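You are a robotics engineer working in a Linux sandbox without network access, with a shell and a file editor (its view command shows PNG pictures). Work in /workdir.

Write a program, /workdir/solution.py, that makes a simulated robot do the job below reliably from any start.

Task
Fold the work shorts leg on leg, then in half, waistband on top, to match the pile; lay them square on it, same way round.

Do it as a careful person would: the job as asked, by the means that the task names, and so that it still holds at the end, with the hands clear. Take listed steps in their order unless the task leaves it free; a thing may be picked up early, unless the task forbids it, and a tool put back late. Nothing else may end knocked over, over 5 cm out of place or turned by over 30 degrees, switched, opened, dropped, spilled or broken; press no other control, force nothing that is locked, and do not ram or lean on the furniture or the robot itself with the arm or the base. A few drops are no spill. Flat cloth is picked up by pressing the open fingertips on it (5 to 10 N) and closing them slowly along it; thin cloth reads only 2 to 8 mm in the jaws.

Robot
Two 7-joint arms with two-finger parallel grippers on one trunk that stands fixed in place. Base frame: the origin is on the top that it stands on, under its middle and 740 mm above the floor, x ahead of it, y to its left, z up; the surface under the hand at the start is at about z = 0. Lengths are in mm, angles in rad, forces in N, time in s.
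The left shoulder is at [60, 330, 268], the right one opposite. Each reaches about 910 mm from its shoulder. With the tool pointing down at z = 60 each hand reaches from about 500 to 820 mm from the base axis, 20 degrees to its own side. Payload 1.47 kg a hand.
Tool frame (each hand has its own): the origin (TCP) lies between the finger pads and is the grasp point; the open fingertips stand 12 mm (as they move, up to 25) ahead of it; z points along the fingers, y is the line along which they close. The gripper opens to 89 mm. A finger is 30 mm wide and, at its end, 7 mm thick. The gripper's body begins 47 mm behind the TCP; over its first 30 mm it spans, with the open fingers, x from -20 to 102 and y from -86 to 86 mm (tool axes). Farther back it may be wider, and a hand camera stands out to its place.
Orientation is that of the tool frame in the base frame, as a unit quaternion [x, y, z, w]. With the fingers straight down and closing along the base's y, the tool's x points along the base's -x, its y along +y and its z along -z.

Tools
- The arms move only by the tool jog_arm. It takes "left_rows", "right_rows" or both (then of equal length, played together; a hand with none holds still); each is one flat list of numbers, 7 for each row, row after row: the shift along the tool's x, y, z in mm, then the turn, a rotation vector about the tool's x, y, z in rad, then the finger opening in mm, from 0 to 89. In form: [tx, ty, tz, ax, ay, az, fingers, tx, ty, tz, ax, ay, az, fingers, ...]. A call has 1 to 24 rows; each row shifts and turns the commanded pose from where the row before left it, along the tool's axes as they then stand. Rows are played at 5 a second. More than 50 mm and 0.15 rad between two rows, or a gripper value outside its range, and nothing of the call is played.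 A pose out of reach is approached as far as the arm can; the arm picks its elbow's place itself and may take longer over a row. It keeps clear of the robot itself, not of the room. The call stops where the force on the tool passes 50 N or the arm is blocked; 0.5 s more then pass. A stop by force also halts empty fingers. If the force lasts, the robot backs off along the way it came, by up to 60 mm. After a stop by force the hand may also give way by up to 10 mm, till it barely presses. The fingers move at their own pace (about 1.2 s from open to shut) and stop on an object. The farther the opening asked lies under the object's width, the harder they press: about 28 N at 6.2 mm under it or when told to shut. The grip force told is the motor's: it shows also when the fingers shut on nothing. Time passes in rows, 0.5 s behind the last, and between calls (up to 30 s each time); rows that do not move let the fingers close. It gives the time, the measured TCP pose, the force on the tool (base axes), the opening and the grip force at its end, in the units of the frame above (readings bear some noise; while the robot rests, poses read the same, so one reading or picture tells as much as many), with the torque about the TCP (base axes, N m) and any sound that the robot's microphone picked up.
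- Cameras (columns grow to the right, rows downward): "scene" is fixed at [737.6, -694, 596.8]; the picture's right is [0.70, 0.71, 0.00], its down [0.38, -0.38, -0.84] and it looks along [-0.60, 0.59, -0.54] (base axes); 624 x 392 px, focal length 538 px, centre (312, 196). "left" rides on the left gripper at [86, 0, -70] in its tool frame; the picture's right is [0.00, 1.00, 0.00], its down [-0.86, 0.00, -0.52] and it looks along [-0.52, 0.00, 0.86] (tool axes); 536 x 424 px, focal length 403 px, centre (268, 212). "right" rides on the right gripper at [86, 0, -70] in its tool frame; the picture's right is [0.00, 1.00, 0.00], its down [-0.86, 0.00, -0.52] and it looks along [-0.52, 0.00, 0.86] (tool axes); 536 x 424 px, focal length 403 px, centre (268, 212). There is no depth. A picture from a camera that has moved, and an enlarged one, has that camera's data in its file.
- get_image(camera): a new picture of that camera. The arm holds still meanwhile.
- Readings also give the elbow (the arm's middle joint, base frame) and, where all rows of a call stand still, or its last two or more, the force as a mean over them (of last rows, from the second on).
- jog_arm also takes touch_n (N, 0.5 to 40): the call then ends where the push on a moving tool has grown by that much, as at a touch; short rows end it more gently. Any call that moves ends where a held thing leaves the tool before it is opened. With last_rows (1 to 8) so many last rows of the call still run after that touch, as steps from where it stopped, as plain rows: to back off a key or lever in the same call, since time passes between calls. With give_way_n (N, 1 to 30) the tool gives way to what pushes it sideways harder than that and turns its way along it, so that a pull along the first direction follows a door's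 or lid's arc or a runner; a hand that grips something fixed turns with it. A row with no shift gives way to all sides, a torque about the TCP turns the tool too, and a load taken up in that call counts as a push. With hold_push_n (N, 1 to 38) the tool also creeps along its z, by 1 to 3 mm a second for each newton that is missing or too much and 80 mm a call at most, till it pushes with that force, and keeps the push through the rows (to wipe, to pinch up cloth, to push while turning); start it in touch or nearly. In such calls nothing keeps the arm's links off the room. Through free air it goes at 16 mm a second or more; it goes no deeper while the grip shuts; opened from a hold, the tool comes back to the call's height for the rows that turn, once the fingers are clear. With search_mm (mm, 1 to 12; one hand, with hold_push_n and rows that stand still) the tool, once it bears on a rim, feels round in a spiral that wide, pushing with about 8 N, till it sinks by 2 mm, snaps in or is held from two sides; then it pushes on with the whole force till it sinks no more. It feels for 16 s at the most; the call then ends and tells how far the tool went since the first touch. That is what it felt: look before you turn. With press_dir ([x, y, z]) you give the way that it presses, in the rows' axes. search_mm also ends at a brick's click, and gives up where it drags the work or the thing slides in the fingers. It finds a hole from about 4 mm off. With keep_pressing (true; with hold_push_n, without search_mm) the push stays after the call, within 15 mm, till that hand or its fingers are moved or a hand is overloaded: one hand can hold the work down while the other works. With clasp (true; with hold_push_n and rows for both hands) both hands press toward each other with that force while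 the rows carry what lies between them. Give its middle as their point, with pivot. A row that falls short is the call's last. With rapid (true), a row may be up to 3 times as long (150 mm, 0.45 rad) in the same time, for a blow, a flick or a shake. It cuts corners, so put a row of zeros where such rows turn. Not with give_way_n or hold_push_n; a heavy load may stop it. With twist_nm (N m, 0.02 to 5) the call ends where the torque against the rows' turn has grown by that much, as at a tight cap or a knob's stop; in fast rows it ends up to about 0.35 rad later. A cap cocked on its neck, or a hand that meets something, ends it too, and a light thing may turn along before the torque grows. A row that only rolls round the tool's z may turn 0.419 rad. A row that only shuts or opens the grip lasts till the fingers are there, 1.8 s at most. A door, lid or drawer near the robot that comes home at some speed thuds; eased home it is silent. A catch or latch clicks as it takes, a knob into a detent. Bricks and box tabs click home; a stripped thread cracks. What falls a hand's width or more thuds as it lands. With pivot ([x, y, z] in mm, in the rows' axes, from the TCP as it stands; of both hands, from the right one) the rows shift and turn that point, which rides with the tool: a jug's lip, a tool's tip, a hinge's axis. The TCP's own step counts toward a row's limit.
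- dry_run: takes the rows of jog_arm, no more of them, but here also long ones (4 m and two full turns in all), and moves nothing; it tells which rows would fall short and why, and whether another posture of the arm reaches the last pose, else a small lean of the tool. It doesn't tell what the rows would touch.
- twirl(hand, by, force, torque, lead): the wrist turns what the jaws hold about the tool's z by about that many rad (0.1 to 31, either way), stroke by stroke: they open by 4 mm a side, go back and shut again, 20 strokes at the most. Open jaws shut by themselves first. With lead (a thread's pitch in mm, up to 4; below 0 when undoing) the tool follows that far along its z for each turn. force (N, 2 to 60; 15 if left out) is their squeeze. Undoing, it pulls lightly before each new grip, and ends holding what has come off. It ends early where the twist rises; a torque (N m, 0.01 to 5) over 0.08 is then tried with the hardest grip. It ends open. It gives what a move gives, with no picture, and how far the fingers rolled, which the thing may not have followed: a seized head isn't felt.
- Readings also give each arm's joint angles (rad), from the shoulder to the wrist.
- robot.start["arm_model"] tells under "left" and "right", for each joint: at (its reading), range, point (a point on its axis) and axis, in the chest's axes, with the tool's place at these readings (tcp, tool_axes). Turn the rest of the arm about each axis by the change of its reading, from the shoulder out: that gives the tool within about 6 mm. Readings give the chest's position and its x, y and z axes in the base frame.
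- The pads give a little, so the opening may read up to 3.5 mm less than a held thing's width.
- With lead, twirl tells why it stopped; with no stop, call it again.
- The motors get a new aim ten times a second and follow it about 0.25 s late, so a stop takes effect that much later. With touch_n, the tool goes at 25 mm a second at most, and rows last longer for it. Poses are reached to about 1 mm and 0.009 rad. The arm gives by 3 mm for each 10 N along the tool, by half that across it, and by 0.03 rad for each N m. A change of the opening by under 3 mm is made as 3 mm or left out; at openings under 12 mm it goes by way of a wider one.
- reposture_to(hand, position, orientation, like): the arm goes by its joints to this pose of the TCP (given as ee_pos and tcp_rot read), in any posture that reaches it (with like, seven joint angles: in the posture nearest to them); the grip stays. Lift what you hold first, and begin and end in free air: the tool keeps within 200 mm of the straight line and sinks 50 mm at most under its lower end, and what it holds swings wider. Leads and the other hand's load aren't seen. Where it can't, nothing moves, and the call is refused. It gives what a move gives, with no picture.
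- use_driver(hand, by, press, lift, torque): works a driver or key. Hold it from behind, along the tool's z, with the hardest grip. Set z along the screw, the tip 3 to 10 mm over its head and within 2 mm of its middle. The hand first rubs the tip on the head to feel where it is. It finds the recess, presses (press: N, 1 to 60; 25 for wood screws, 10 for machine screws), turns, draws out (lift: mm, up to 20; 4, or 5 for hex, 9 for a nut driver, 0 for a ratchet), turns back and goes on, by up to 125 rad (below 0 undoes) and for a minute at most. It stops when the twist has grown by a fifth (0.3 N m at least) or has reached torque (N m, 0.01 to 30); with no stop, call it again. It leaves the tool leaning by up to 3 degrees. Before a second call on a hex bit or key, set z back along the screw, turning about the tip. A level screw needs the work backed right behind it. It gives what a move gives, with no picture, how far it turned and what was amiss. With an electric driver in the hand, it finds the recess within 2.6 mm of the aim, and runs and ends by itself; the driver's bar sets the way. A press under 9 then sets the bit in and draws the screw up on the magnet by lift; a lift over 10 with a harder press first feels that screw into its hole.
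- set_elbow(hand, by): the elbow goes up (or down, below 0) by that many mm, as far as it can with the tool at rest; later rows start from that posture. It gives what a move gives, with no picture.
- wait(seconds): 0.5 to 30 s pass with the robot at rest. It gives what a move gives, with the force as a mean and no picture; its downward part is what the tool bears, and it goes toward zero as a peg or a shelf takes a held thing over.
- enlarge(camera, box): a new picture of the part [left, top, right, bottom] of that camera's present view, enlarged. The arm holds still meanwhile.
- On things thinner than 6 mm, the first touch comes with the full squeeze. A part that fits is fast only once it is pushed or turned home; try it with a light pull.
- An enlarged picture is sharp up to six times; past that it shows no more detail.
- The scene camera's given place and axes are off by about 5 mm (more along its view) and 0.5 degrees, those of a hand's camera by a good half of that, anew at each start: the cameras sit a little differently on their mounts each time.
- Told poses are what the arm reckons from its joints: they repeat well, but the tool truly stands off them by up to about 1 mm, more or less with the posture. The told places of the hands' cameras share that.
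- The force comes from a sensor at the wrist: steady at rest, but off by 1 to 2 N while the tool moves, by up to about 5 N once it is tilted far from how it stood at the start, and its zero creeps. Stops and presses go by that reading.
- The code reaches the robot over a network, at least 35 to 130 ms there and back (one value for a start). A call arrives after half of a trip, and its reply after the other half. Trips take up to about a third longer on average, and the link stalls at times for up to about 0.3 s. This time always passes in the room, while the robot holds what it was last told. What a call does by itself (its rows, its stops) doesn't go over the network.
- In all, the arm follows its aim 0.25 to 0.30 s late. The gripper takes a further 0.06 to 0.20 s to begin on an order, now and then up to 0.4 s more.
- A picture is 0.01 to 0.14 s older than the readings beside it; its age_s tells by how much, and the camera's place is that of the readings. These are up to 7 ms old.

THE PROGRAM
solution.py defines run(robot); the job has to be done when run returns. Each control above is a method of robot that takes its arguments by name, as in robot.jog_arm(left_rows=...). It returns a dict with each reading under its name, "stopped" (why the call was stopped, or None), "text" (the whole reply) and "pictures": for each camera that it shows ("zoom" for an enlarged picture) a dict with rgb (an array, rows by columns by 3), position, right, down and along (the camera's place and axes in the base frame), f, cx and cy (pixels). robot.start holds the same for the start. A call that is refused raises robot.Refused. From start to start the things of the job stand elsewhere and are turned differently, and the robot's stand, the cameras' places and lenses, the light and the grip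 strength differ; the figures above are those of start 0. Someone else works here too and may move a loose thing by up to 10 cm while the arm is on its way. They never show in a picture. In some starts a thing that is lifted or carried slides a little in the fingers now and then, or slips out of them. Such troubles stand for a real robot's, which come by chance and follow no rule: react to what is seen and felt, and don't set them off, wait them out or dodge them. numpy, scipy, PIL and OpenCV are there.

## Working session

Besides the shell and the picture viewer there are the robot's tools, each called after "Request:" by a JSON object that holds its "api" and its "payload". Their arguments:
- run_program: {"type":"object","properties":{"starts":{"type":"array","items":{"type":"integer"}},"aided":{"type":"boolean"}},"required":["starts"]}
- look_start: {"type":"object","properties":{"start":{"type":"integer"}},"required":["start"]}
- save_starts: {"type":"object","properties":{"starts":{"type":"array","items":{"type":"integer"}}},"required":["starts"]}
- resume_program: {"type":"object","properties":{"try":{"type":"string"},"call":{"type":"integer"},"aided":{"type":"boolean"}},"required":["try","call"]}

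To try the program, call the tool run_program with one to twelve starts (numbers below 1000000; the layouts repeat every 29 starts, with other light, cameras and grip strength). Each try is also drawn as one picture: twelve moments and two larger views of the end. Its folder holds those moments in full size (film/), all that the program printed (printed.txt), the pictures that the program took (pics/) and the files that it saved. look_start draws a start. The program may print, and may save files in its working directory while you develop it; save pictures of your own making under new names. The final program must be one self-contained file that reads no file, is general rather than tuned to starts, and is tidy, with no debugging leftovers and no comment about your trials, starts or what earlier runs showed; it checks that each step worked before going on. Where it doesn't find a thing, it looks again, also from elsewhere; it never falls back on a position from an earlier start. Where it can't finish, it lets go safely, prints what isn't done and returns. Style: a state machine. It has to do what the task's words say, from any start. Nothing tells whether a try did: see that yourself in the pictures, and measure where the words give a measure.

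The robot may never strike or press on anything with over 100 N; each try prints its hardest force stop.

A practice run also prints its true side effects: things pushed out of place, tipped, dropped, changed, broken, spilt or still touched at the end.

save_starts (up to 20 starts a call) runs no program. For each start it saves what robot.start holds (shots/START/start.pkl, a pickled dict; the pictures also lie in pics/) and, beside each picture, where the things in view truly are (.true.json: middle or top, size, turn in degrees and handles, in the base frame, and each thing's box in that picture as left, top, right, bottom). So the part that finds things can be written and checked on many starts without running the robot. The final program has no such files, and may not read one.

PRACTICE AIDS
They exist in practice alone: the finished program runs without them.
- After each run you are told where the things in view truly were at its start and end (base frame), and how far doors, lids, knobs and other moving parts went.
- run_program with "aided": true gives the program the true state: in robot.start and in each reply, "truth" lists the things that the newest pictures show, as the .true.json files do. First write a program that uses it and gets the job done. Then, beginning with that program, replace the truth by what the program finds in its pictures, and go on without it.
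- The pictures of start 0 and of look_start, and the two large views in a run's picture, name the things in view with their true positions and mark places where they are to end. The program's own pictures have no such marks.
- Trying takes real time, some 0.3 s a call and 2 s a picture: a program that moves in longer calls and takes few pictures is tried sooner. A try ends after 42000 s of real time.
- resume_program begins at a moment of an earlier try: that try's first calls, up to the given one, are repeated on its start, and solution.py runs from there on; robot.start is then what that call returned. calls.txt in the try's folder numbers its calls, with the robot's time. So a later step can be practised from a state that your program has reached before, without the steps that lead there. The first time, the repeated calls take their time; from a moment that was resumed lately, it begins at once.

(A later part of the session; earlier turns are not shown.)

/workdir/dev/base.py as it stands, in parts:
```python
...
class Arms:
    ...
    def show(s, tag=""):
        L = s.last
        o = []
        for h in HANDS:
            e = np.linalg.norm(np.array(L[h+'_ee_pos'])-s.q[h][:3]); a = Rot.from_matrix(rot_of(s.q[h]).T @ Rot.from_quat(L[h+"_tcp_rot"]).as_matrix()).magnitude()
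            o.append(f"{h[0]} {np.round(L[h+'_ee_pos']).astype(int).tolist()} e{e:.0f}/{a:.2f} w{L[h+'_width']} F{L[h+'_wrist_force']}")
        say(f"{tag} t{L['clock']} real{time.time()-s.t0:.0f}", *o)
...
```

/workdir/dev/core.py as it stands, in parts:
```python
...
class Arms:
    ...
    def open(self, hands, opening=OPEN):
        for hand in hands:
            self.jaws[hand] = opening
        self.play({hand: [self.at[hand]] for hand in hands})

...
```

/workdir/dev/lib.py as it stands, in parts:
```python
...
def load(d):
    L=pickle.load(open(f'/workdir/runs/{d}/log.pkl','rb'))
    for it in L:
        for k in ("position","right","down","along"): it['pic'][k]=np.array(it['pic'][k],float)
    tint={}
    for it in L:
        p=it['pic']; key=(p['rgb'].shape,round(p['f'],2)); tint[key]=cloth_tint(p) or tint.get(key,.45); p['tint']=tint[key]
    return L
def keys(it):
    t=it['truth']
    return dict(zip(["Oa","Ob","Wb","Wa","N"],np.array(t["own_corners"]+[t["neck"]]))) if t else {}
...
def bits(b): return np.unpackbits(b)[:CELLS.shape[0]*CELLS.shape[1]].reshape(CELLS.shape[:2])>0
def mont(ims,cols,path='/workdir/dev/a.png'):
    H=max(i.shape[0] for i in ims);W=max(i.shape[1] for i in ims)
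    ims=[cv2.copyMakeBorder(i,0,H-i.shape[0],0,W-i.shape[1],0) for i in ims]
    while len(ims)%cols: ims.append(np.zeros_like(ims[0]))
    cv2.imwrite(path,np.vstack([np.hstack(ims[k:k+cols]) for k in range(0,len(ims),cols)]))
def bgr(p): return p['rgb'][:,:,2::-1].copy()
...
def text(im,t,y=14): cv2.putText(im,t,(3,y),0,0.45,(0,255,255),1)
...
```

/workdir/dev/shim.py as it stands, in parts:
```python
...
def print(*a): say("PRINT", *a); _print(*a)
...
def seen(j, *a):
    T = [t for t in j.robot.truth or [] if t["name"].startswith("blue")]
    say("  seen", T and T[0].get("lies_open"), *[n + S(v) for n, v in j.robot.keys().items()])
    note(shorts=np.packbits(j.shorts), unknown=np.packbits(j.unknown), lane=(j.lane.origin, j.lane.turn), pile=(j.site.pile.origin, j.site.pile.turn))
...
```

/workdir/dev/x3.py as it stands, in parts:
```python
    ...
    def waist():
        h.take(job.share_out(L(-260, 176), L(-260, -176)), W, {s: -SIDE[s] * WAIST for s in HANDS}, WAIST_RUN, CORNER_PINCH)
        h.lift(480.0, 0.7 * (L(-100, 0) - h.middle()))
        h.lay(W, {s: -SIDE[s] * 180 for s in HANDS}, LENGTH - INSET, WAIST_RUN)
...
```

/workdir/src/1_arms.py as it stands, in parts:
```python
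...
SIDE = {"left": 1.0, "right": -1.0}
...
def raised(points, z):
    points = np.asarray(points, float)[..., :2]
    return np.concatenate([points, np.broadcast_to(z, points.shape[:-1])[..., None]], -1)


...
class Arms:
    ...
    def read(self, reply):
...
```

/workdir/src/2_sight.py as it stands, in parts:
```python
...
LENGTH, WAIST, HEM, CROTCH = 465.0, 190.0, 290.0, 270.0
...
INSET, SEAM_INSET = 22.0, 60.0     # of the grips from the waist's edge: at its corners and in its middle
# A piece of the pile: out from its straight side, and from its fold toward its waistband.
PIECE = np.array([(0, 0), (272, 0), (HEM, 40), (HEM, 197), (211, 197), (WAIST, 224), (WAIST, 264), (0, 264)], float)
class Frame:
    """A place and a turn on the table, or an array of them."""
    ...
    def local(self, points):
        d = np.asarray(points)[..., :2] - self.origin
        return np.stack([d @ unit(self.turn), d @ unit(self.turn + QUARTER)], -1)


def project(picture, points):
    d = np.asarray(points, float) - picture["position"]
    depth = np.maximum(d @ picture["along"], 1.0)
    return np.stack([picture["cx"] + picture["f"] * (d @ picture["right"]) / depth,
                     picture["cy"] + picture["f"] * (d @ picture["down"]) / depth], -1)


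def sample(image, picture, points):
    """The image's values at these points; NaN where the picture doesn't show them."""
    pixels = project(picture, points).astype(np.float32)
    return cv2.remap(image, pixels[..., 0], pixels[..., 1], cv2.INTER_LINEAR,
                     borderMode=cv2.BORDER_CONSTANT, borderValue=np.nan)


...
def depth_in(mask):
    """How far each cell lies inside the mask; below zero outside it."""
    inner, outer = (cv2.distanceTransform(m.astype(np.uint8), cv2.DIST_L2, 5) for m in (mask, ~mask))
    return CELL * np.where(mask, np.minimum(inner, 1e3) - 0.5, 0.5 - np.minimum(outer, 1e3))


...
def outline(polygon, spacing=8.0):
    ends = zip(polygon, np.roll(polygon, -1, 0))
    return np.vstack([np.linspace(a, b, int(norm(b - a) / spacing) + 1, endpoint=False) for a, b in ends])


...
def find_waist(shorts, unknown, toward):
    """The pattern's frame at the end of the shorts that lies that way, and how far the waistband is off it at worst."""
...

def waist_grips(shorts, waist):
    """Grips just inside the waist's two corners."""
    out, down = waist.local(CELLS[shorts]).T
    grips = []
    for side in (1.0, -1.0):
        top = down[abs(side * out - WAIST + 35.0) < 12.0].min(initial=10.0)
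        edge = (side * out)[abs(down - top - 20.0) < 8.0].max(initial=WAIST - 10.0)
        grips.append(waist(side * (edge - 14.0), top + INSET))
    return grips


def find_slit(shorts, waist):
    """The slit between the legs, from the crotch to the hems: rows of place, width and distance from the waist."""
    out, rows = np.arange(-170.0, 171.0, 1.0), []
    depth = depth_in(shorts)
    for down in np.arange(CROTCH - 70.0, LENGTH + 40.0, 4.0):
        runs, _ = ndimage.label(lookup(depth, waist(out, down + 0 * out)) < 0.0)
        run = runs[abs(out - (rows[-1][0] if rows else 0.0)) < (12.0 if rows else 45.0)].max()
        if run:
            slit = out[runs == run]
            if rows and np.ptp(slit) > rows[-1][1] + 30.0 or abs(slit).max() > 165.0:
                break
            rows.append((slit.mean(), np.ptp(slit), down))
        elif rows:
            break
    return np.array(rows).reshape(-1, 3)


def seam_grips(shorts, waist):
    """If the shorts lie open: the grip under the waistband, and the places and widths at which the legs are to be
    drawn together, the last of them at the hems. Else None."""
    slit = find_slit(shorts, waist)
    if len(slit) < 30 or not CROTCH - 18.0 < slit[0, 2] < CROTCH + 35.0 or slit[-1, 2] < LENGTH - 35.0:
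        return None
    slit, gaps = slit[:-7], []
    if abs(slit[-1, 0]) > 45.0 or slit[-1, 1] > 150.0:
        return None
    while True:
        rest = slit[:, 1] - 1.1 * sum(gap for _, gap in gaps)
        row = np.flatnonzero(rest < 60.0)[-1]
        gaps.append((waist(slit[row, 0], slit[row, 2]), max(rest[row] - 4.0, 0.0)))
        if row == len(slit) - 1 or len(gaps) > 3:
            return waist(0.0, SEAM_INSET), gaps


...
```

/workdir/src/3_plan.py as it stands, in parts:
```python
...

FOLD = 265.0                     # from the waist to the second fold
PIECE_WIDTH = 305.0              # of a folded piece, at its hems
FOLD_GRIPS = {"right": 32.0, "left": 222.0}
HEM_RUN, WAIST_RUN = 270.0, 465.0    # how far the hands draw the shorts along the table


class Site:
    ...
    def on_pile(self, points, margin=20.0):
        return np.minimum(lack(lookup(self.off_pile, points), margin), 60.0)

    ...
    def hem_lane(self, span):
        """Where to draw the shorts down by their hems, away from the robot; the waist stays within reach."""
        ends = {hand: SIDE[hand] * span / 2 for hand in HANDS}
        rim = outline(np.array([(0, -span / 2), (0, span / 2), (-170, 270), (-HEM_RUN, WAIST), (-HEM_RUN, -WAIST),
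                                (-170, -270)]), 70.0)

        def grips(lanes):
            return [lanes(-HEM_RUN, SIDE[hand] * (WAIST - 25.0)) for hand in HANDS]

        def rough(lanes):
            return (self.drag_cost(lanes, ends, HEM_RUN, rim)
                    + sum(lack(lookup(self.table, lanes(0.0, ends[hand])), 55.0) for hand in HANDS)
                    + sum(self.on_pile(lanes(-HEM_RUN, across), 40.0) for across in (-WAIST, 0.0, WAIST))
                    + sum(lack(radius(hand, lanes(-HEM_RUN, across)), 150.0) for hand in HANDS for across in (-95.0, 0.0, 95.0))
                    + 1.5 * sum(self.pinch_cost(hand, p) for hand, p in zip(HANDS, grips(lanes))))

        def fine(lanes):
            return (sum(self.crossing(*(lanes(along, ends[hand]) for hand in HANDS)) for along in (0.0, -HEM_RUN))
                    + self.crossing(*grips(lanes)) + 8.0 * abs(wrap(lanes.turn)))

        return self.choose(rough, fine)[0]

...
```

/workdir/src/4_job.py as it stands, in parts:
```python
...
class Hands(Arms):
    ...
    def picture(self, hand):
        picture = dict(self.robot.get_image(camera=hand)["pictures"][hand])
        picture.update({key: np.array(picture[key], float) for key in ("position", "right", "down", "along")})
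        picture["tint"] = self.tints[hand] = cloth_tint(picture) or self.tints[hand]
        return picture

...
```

View /workdir/dev/a.png

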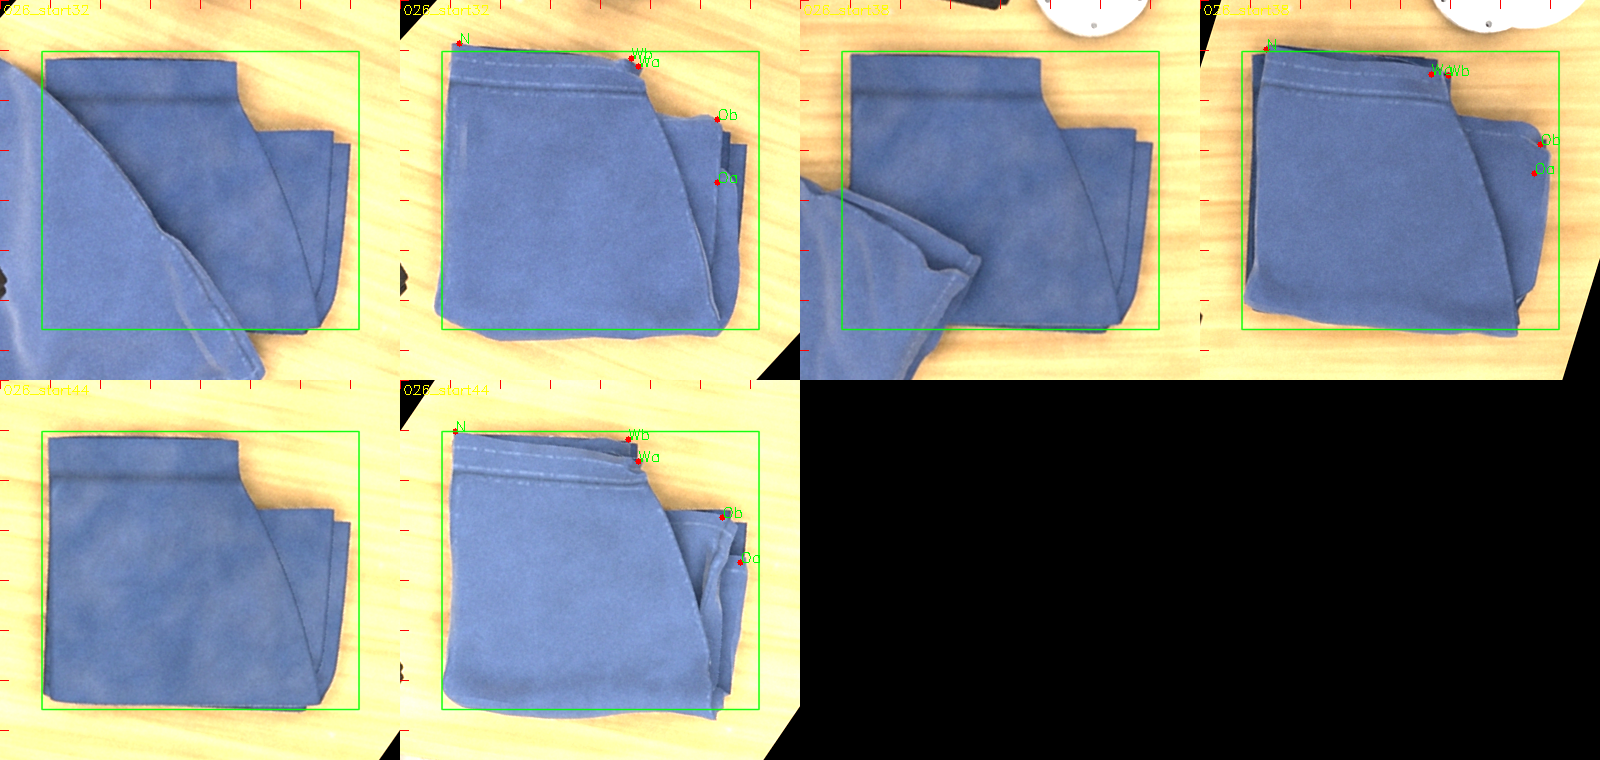

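```bash
cd /workdir && for d in runs/025_* runs/026_*; do echo "== $d"; grep -E "corner|grab|taut 5|find_waist|~" $d/say.txt | grep -v "^   ~. #[0-9]* w[0-9.]*>[0-9.]* z\(3\|4\)" | awk '{ if ($1=="corner") printf("\n  c %s %s %s |", $3,$4,$5); else if ($1=="grab") printf(" %s %s %s %s", $4,$5,$7,$8); else printf(" [%s %s %s]", $1,$2,$3) }'; echo; done | cut -c1-200
```

```text
== runs/025_start30

  c Ob:70 Wb:187 L521 | l342,1,880 w4.0 r330,106,368 w3.3
  c Oa:43 Wa:147 L648 | l350,33,239 w4.0 r338,-42,881 w3.6 [taut 540 T0.9] [find_waist 8 ] [find_waist 9 ]
== runs/025_start31

  c Ob:40 Wb:107 L503 | l340,40,880 w5.2 r338,72,377 w2.4
  c Oa:47 Wa:121 L660 |
  c Oa:48 Wa:105 L659 | l317,-3,222 w1.2 r340,-2,881 w2.4 [taut 540 T1.0] [find_waist inf ]
  c Oa:39 Wa:161 L611 | l342,41,880 w5.6 r334,113,273 w1.6 [PRINT hang: no]
== runs/025_start32

  c Oa:47 Ob:114 L420 |
  c Oa:45 Ob:118 L425 |
  c Oa:47 Ob:119 L427 | l366,-12,455 w1.9 r340,-41,880 w7.1 [~l #50 w1.9>0.3]
  c Oa:52 Wb:117 L449 | l382,68,450 w2.8 r340,-42,880 w4.3
== runs/025_start34
 [~l #12 w8.7>7.3]
  c Ob:40 Wb:127 L533 |
  c Ob:38 Wb:124 L533 | l340,3,880 w7.3 r386,-87,359 w2.0
  c Wa:44 Oa:51 L658 |
  c Oa:40 Wa:75 L669 | l340,-56,212 w2.8 r339,-42,881 w2.0 [taut 541 T0.7] [find_waist 9 ] [find_waist 12 ]
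== runs/025_start35

  c Ob:44 Wb:107 L515 | l339,42,880 w5.2 r379,67,367 w2.0
  c Oa:57 Wa:87 L648 |
  c Oa:75 Wa:91 L646 |
  c Oa:44 Wa:72 L659 | l324,-49,222 w2.4 r340,-3,880 w2.0 [taut 539 T0.7] [find_waist inf ]
  c Wa:41 N:99 L559 | l336,44,879 w1.6 r403,15,327 w1.6 [~r #96 w1.6>0.0]
== runs/025_start44

  c Ob:34 Wb:124 L507 | l341,2,880 w6.1 r390,31,376 w2.3
  c Oa:63 Wa:138 L654 | l282,-123,232 w2.0 r338,-40,880 w2.3 [taut 541 T0.8] [find_waist 29 ] [taut 541 T1.2] [find_waist 25 ] [taut 529 T2.9] [find_waist 26 ]
== runs/026_start29

  c Ob:32 Wb:143 L540 | l308,20,348 w3.2 r338,-40,880 w6.0
  c Wa:19 Oa:36 L663 | l340,3,881 w2.9 r371,41,219 w3.6 [taut 541 T0.9] [find_waist 34 ]
  c Wa:17 Oa:65 L654 | l370,-81,227 w2.9 r340,-41,881 w4.0
  c Ob:38 Wb:131 L689 | l341,2,880 w2.3 r276,68,195 w4.0 [taut 541 T0.5] [find_waist 14 ] [find_waist 3 ]
== runs/026_start32

  c Oa:36 Ob:151 L441 | l396,-39,441 w2.8 r338,-40,878 w6.8
  c Ob:29 Wb:110 L676 | l340,3,881 w2.8 r299,106,208 w4.0 [taut 539 T0.9] [find_waist 15 ] [find_waist 8 ]
== runs/026_start33

  c Ob:41 Wb:106 L533 | l338,40,880 w4.4 r362,78,349 w2.4
  c Oa:33 Wa:91 L695 | l346,-28,187 w2.8 r341,-3,881 w1.6 [~r #36 w1.6>0.0]
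  c Ob:30 Wb:189 L679 | l338,43,880 w2.8 r344,-25,208 w3.2 [taut 540 T0.6] [find_waist 15 ] [find_waist 24 ]
== runs/026_start35

  c Ob:36 Wb:120 L525 | l338,42,880 w4.0 r357,103,357 w3.2
  c Oa:36 Wa:46 L677 | l335,36,207 w4.4 r341,-3,880 w3.2 [taut 541 T1.1] [find_waist inf ]
  c Oa:54 Wa:69 L630 | l340,43,880 w6.4 r327,49,251 w2.8 [~l #67 w6.4>4.8]
  c Ob:45 Wb:104 L645 | l358,-10,237 w4.4 r340,-2,881 w2.8 [taut 540 T0.7] [find_waist 15 ]
== runs/026_start38

  c Ob:29 Wb:130 L524 | l342,4,880 w4.3 r347,77,357 w3.5
  c Oa:33 Wa:108 L660 | l354,-47,222 w3.2 r340,-42,880 w3.2 [taut 540 T0.4] [find_waist 25 ] [taut 540 T1.0] [find_waist 13 ] [find_waist 4 ]
== runs/026_start44

  c Ob:24 Wb:130 L521 | l343,4,880 w5.5 r388,53,362 w4.3
  c Oa:41 Wa:80 L682 | l310,-99,199 w2.0 r339,-42,880 w4.3 [taut 541 T1.1] [find_waist 60 ]
  c Oa:24 Wa:145 L596 | l330,88,306 w2.3 r340,-43,880 w9.3
  c Ob:27 Wb:105 L661 | l340,2,880 w2.3 r254,95,226 w2.0 [taut 540 T0.5] [find_waist 7 ] [find_waist 11 ]
```

```bash
cd /workdir && ls runs/026_start44 runs/026_start44/film | head -40; python3 - <<'E'
exec(open('/workdir/dev/lib.py').read())
ims=[]
for d in ['025_start30','025_start34','026_start32','026_start38','026_start44']:
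    L=load(d)
    it=[i for i in L if i['tag']=='down'][-1]; F=Frame(*[i for i in L if i['tag']=='check'][0]['notes']['pile'])
    p=it['pic']; u=project(p,raised(F([-30,330,330,-30],[-30,-30,300,300]),40.)); c=u.mean(0).astype(int); w=int(np.ptp(u[:,0])/2)
    im=bgr(p)[max(c[1]-w*2//3,0):c[1]+w*2//3,max(c[0]-w,0):c[0]+w]
    im=cv2.resize(im,None,fx=520/im.shape[1],fy=520/im.shape[1],interpolation=cv2.INTER_CUBIC); im=np.clip(im*1.6,0,255).astype(np.uint8); text(im,d); ims.append(im)
mont(ims,3)
E
```

```text
runs/026_start44:
calls.txt
film
film.png
log.pkl
pics
printed.txt
say.txt
solution.py

runs/026_start44/film:
00_0s.png
01_32s.png
02_49s.png
03_75s.png
04_101s.png
05_131s.png
06_156s.png
07_194s.png
08_237s.png
09_284s.png
10_324s.png
11_384s.png
```

View /workdir/dev/a.png

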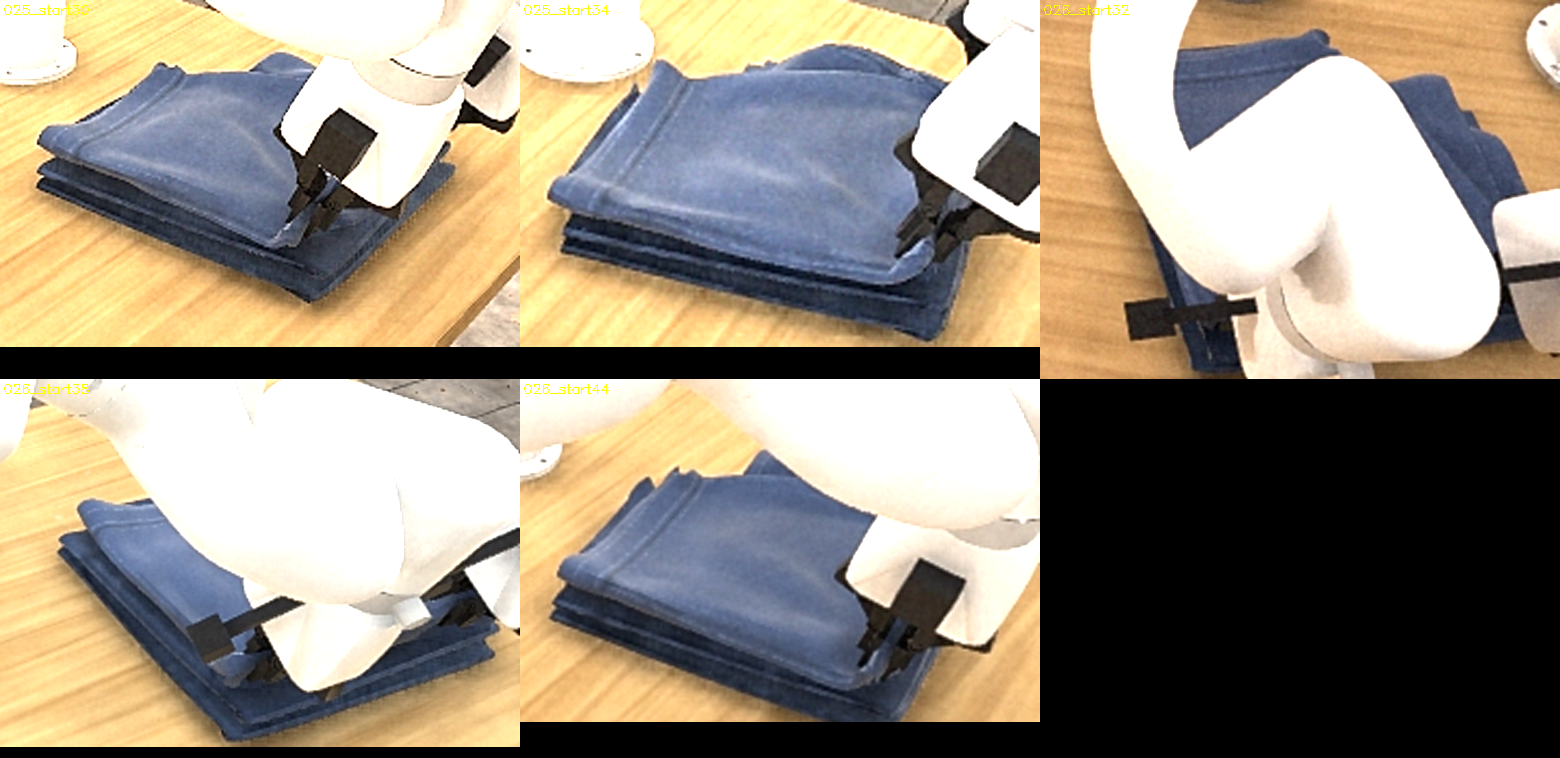

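```bash
cd /workdir && python3 - <<'E'
exec(open('/workdir/dev/lib.py').read())
ims=[]
for d in ['025_start30','025_start34','026_start32','026_start38','026_start44']:
    L=load(d)
    it=[i for i in L if i['tag']=='down'][-1]; F=Frame(*[i for i in L if i['tag']=='check'][0]['notes']['pile'])
    p=it['pic']; im=cv2.imread(sorted(glob.glob(f'runs/{d}/film/*'))[-1]); s=im.shape[1]/624
    u=project(p,raised(F([-30,330,330,-30],[-30,-30,300,300]),40.))*s; c=u.mean(0).astype(int); w=int(np.ptp(u[:,0])/2)
    im=im[max(c[1]-w*2//3,0):c[1]+w*2//3,max(c[0]-w,0):c[0]+w]
    im=cv2.resize(im,None,fx=520/im.shape[1],fy=520/im.shape[1],interpolation=cv2.INTER_CUBIC); im=np.clip(im*1.6,0,255).astype(np.uint8); text(im,d); ims.append(im)
mont(ims,3)
E
```

```text
(no output)
```

View /workdir/dev/a.png

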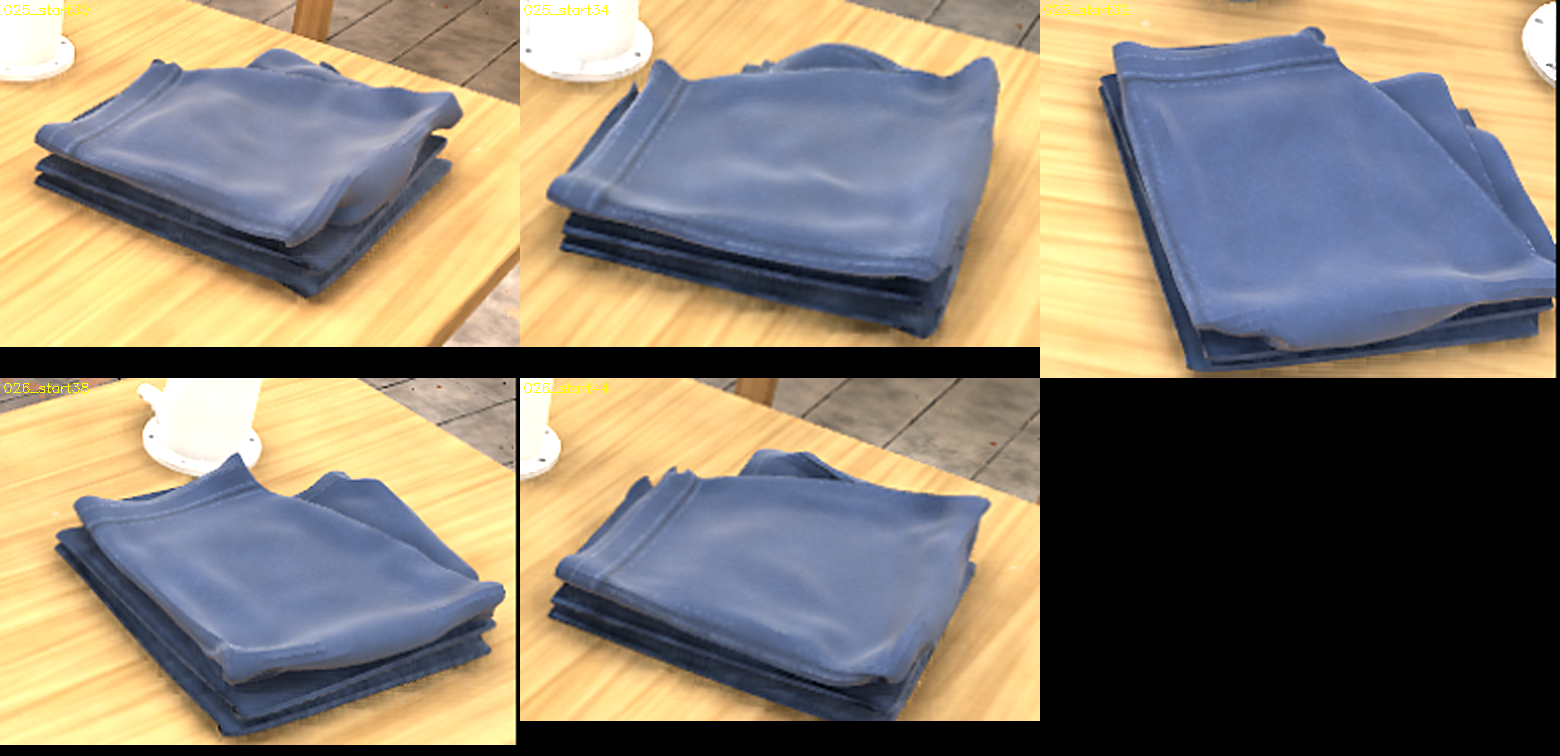

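```bash
cd /workdir && cat dev/tplan.py dev/tw.py && cat > dev/ts.py <<'E'
exec(open('/workdir/dev/lib.py').read())
def strip(p,F,z):
    x,y=np.meshgrid(np.arange(25.,176.),np.arange(170.,300.,0.5))
    b=sample(np.log(p['rgb'][:,:,:2].astype(np.float32).mean(-1)+4),p,raised(F(x,y),z))
    b=cv2.GaussianBlur(b,(0,0),sigmaX=3,sigmaY=1)
    return np.minimum(b-np.roll(b,6,0),b-np.roll(b,-6,0))[6:-6]
ims=[]
for d in sys.argv[1:]:
  L=load(d)
  for k,it in enumerate(L):
    if it['tag']=='check':
      F=Frame(*it['notes']['pile']); b=[i for i in L[:k] if i['tag']=='halve' and 'notes' not in i][-1]
      for i,z in [(b,30),(it,50)]+([(L[k+1],50)] if k+1<len(L) else []):
        r=strip(i['pic'],F,z); im=cv2.cvtColor(np.clip(np.nan_to_num(r)*2500,0,255).astype(np.uint8)[::-1],cv2.COLOR_GRAY2BGR); im=cv2.resize(im,None,fx=2,fy=1); text(im,d[:3]+d[9:]+i['tag']); ims.append(im)
mont(ims,5)
E
python3 dev/ts.py 025_start30 025_start34 026_start32 026_start38 026_start44
```

```text
exec(open('/workdir/dev/lib.py').read())
def px(p): return tuple(int(v) for v in ((1000-p[1])/4,(1000-p[0])/4))
def site_of(d):
    n=[i['notes'] for i in load(d) if 'table' in i.get('notes',{})][0]
    return Site(bits(n['table']),Frame(*n['pile']))
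C=[]
_ch=Site.choose
def ch(s,*a):
    r=_ch(s,*a); C.append(r[1]); return r
Site.choose=ch
if __name__=='__main__':
  ims=[]
  for d in sys.argv[1:]:
    S=site_of(d)
    im=np.full(CELLS.shape[:2]+(3,),60,np.uint8); im[S.table>0]=(120,170,200); im[S.off_pile<0]=(120,60,30)
    im=cv2.resize(im[::-1,::-1],None,fx=.5,fy=.5,interpolation=cv2.INTER_AREA)
    def poly(P,col): cv2.polylines(im,[np.array([px(p) for p in P])],True,col,1)
    for h in HANDS: cv2.circle(im,px(SHOULDER[h]),16,(255,255,255),-1)
    cv2.circle(im,px((0,0)),12,(0,0,0),-1); cv2.circle(im,px(S.hanging_spot()),4,(255,0,255),-1)
    o=[]
    L=S.hem_lane(540); poly([L(0,-270),L(0,270),L(-HEM_RUN,188),L(-HEM_RUN,-188)],(0,0,255)); o.append(C[-1])
    L=S.waist_lane(); c=C[-1]; poly(L(INSET-PATTERN[:,1],PATTERN[:,0]),(0,160,0)); poly(L(INSET-PATTERN[:,1],-PATTERN[:,0]),(0,160,0)); o.append(c)
    R=[(S.legs_lane(h),col) for h,col in (('left',(0,255,255)),('right',(255,255,0)))]; o+=[r[0][1] for r in R]; (L,c),col=min(R,key=lambda r:r[0][1]); poly(L(-PATTERN[:,0],PATTERN[:,1]-LENGTH/2),col)
    im=im[45:255,60:430].copy(); text(im,f"{d[9:]}: "+" ".join(str(int(c)) for c in o)); ims.append(im)
  mont(ims,4)
exec(open('/workdir/dev/lib.py').read())
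ims=[]
for d in sys.argv[1:]:
  last=None
  for it in load(d):
    n=it.get('notes',{})
    if 'shorts' in n and it['tag'] in('read','lay_by_hems','lay_by_waist'):
      lane=Frame(*n['lane']); k=keys(it)
      if last is not None and norm(last-k['N'])<3: continue
      last=k['N']
      held=it['tag']=='lay_by_waist' or it['tag']=='read' and lane.local(k['N'])[0]>-150
      sh,un=bits(n['shorts']),bits(n['unknown']); t=time.time()
      w,off=find_waist(sh,un,lane.turn+(0 if held else np.pi))
      m={a:k[a] for a in('Wa','Wb','N')}; info=''
      if held:
        sl=find_slit(sh,w); g=seam_grips(sh,w)
        if len(sl): info=f"c{sl[0,2]:.0f} h{sl[-1,2]:.0f} "
        if g: m.update({f"{gap:.0f} "+' '*i:p for i,(p,gap) in enumerate(g[1])})
      im,to=rect(it['pic'],Frame(w.origin,w.turn+np.pi),(-300,300),(-490 if held else -250,40),res=2.,marks=m); poly(im,to,w([-WAIST,WAIST,WAIST,-WAIST],[0,0,40,40])); text(im,f"{d[:3]}/{d[9:]} {off:.0f} {info}",im.shape[0]-6); ims.append(im)
ims.sort(key=lambda i:i.shape[0])
k=sum(i.shape[0]<200 for i in ims); 
def grid(a,c):
    a=a+[a[0]*0]*(-len(a)%c); return np.vstack([np.hstack(a[i:i+c]) for i in range(0,len(a),c)])
cv2.imwrite('dev/a.png',np.vstack([grid(a,6) for a in (ims[:k],ims[k:]) if a]))
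```

View /workdir/dev/a.png

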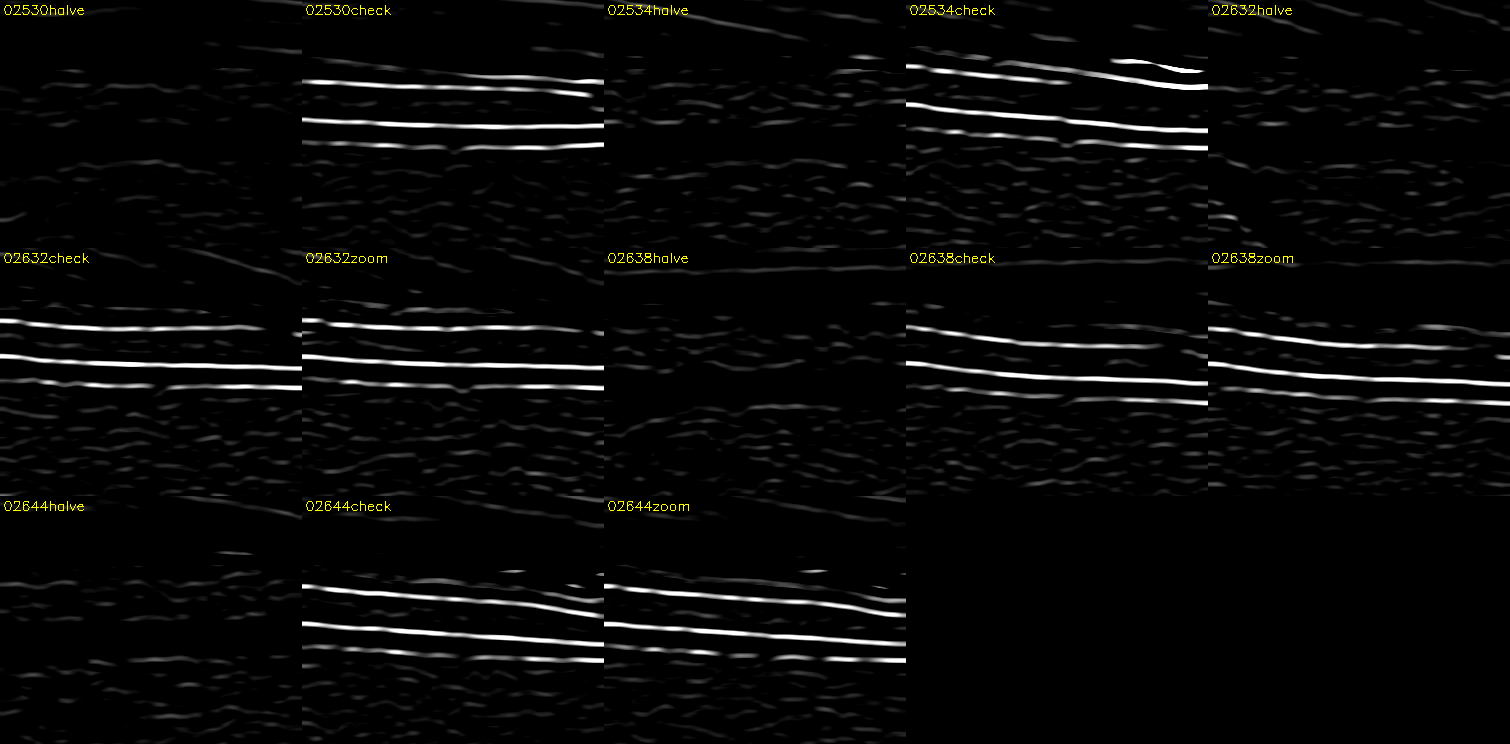

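```bash
cd /workdir && python3 - <<'E'
import re
s=open('src/2_sight.py').read()
s=s.replace('''def waist_grips(shorts, waist):''','''def find_band(picture, waist, places, z):
    """How far down from the waist's frame the waistband begins at these places along it, told by its two light lines
    of stitching; NaN where they don't show."""
    bright = np.log(picture["rgb"][:, :, :2].mean(-1, dtype=np.float32) + 4.0)
    along, down = np.meshgrid(np.arange(-20.0, 21.0), np.arange(-50.0, 90.0))
    edges = []
    for out in places:
        rows = np.array([sample(bright, picture, raised(waist(out + along, down + slope * along), z)).mean(1)
                         for slope in np.linspace(-0.28, 0.28, 9)])
        ridges = ndimage.maximum_filter1d(np.nan_to_num(rows[:, 3:-3] - np.maximum(rows[:, :-6], rows[:, 6:])), 3)
        pairs = np.minimum(ridges[:, :STITCHES[0] - STITCHES[1]], ridges[:, STITCHES[1] - STITCHES[0]:]).max(0)
        edges.append((down[3 + np.argmax(pairs), 0] - STITCHES[0], pairs.max()))
    return np.array(edges)


def waist_grips(shorts, waist):''')
s=s.replace('''# A piece of the pile:''','''STITCHES = (10, 29)                # of the waistband's light lines from its edge
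# A piece of the pile:''')
open('src/2_sight.py','w').write(s)
E
cat > dev/ts.py <<'E'
exec(open('/workdir/dev/lib.py').read())
f=lambda e:' '.join(f"{a:4.0f}/{b*100:<3.0f}" for a,b in e)
for d in sys.argv[1:]:
  L=load(d)
  for k,it in enumerate(L):
    n=it.get('notes',{})
    if it['tag']=='check':
      F=Frame(*n['pile']); W=Frame(F(0,264),F.turn+np.pi); b=[i for i in L[:k] if i['tag']=='halve' and 'notes' not in i][-1]
      print(d,'pile ',f(find_band(b['pic'],W,[-40,-95,-150],30))); print(d,'final',f(find_band(it['pic'],W,[-40,-95,-150],50)))
    if 'shorts' in n and it['tag'] in('lay_by_hems','lay_by_waist'):
      lane=Frame(*n['lane']); w,off=find_waist(bits(n['shorts']),bits(n['unknown']),lane.turn+(np.pi if 'hems' in it['tag'] else 0))
      K=keys(it)
      print(d,it['tag'][7:11],f"{off:4.0f}",f(find_band(it['pic'],w,[-150,-90,-30,30,90,150],10)),'true',[int(w.local(K[a])[1]) for a in ('Wa','N','Wb')] if K else '')
E
python3 dev/ts.py $(cd runs; ls -d 025_* 026_*) | sort -k2,2 -s
```

```text
025_start30 final   -2/10     0/9      2/9  
025_start34 final   -9/10    -3/7      2/11 
026_start32 final   -6/10    -3/9     -3/3  
026_start38 final   -2/9      4/8      6/3  
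026_start44 final    3/11     8/9     12/10 
025_start30 hems    8    4/7      1/7     -1/8     -2/6      1/8      4/7   true [4, -5, 4]
025_start31 hems   54    3/1     -2/0     18/0     17/1    -55/-0   -57/-0  true [312, 211, 187]
025_start34 hems    9    5/9      0/8     -2/9     -2/9      1/9      6/10  true [4, -8, 4]
025_start35 hems   14    7/10     0/8     -9/9     -8/9      0/9      6/7   true [10, -16, 4]
025_start44 hems   12  -17/0    -47/0      5/2      2/1    -43/1     48/3   true [35, 108, 122]
025_start44 hems   25   45/1     16/1      0/1     49/1     26/1     11/1   true [51, 74, 100]
025_start44 hems   26   -4/2     15/1     33/1     41/1     21/1    -35/1   true [13, 67, 86]
026_start29 hems   34   35/1    -11/0     48/0      7/1     50/2      5/2   true [188, 54, -50]
026_start29 hems   14    6/9      0/8     -2/10    -2/8      1/10     6/10  true [12, -6, 7]
026_start32 hems   15    7/8      0/9     -3/9     -2/7      0/9      7/7   true [5, -7, 6]
026_start33 hems   15   43/1     22/1     44/1     51/1     20/2     21/1   true [65, 34, 18]
026_start35 hems  inf  -57/0    -57/0      9/2     56/1     57/1    -18/0   true [81, 145, 34]
026_start35 hems   15   12/1      1/1     50/1     25/2      4/1     29/1   true [67, 61, 79]
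026_start38 hems   25  -40/1     56/1      9/1     14/1     49/1    -55/1   true [40, 40, 68]
026_start38 hems   13    8/8      1/6     -3/7     -4/6      0/7      6/6   true [8, -7, 5]
026_start44 hems   60  -57/2      4/8     -1/9     -2/9      1/8     10/4   true [4, -7, -4]
026_start44 hems    7    3/9      0/7     -1/9      0/7      2/9      3/9   true [2, -6, -1]
025_start30 pile    48/1     39/1    -20/0  
025_start34 pile    47/1     19/1     -8/1  
026_start32 pile   -57/1     40/1     -2/1  
026_start38 pile   -49/1     37/2     44/1  
026_start44 pile    47/1     40/1     50/1  
025_start30 wais    9   10/1    -47/1     -5/7     -5/7     -5/9      9/2   true [12, -5, 9]
025_start34 wais   12    8/2      9/1     -6/9     -5/9     -5/9    -36/1   true [0, -10, 6]
026_start29 wais    3  -15/4     13/1     22/1     12/1      5/1      6/1   true [0, -11, -5]
026_start32 wais    8   -2/5     -1/14    -2/11    -5/10    -7/6      1/4   true [8, -8, 0]
026_start33 wais   24   15/1     36/1    -41/1    -47/2     52/1    -41/2   true [78, 62, 90]
026_start38 wais    4   -2/13     0/13    -1/12    -3/12    -5/13    25/1   true [3, -1, 3]
026_start44 wais   11    6/1      7/2     -6/8     -5/7     -3/8     23/1   true [5, -8, 11]
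```

```bash
cd /workdir && python3 - <<'E'
def sub(path, pairs):
    s=open(path).read()
    for a,b in pairs:
        assert s.count(a)==1,(path,a,s.count(a))
        s=s.replace(a,b)
    open(path,'w').write(s)
s=open('src/2_sight.py').read()
a=s.index('def find_band'); b=s.index('def waist_grips')
s=s[:a]+'''def band_shows(pictures, waist, places, z):
    """At which of these places along the waist's frame the waistband's two light lines of stitching are seen."""
    along, down = np.meshgrid(np.arange(-20.0, 21.0), np.arange(STITCHES[0] - 24.0, STITCHES[1] + 25.0))
    apart, contrast = STITCHES[1] - STITCHES[0], []
    for picture in pictures:
        bright = np.log(picture["rgb"][:, :, :2].mean(-1, dtype=np.float32) + 4.0)
        rows = np.array([[sample(bright, picture, raised(waist(out + along, down + slope * along), z)).mean(1)
                          for slope in np.linspace(-0.28, 0.28, 9)] for out in places])
        ridges = ndimage.maximum_filter1d(np.nan_to_num(rows[..., 3:-3] - np.maximum(rows[..., :-6], rows[..., 6:])), 3)
        contrast.append(np.minimum(ridges[..., :-apart], ridges[..., apart:]).max((1, 2)))
    return np.max(contrast, 0) > 0.03


'''+s[b:]
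open('src/2_sight.py','w').write(s)
sub('src/2_sight.py',[('''def find_slit(shorts, waist):
    """The slit between the legs, from the crotch to the hems: rows of place, width and distance from the waist."""
    out, rows = np.arange(-170.0, 171.0, 1.0), []
    depth = depth_in(shorts)''','''def find_slit(cloth, waist):
    """The slit between the legs, from the crotch to the hems: rows of place, width and distance from the waist."""
    out, rows = np.arange(-170.0, 171.0, 1.0), []
    depth = depth_in(cloth)'''),
('''def seam_grips(shorts, waist):''','''def seam_grips(cloth, waist):'''),
('''    slit = find_slit(shorts, waist)
''','''    slit = find_slit(cloth, waist)
''')])
sub('src/3_plan.py',[
('FOLD = 265.0 ','FOLD = 254.0 '),
('''HEM_RUN, WAIST_RUN = 270.0, 465.0    # how far the hands draw the shorts along the table
''','''HEM_RUN, WAIST_RUN = 330.0, 465.0    # how far the hands draw the shorts along the table
HEM_TRAIL = 275.0                # how far behind the hands the waist comes to lie, of shorts held by their hems
'''),
('''        rim = outline(np.array([(0, -span / 2), (0, span / 2), (-170, 270), (-HEM_RUN, WAIST), (-HEM_RUN, -WAIST),
''','''        rim = outline(np.array([(0, -span / 2), (0, span / 2), (-170, 270), (-HEM_TRAIL, WAIST), (-HEM_TRAIL, -WAIST),
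'''),
('''[lanes(-HEM_RUN, SIDE[hand] * (WAIST - 25.0))''','''[lanes(-HEM_TRAIL, SIDE[hand] * (WAIST - 25.0))'''),
('''self.on_pile(lanes(-HEM_RUN, across), 40.0)''','''self.on_pile(lanes(-HEM_TRAIL, across), 40.0)'''),
('''lanes(-HEM_RUN, across)), 150.0) for hand''','''lanes(-HEM_RUN, across)), 135.0) for hand'''),
])
E
python3 dev/tplan.py 021_start29 021_start30 021_start31 021_start32 021_start33 021_start34 $(cd runs; ls -d 02[12]_start3[5-9] 02[12]_start4* 02[12]_start5[137])
```

```text
(no output)
```

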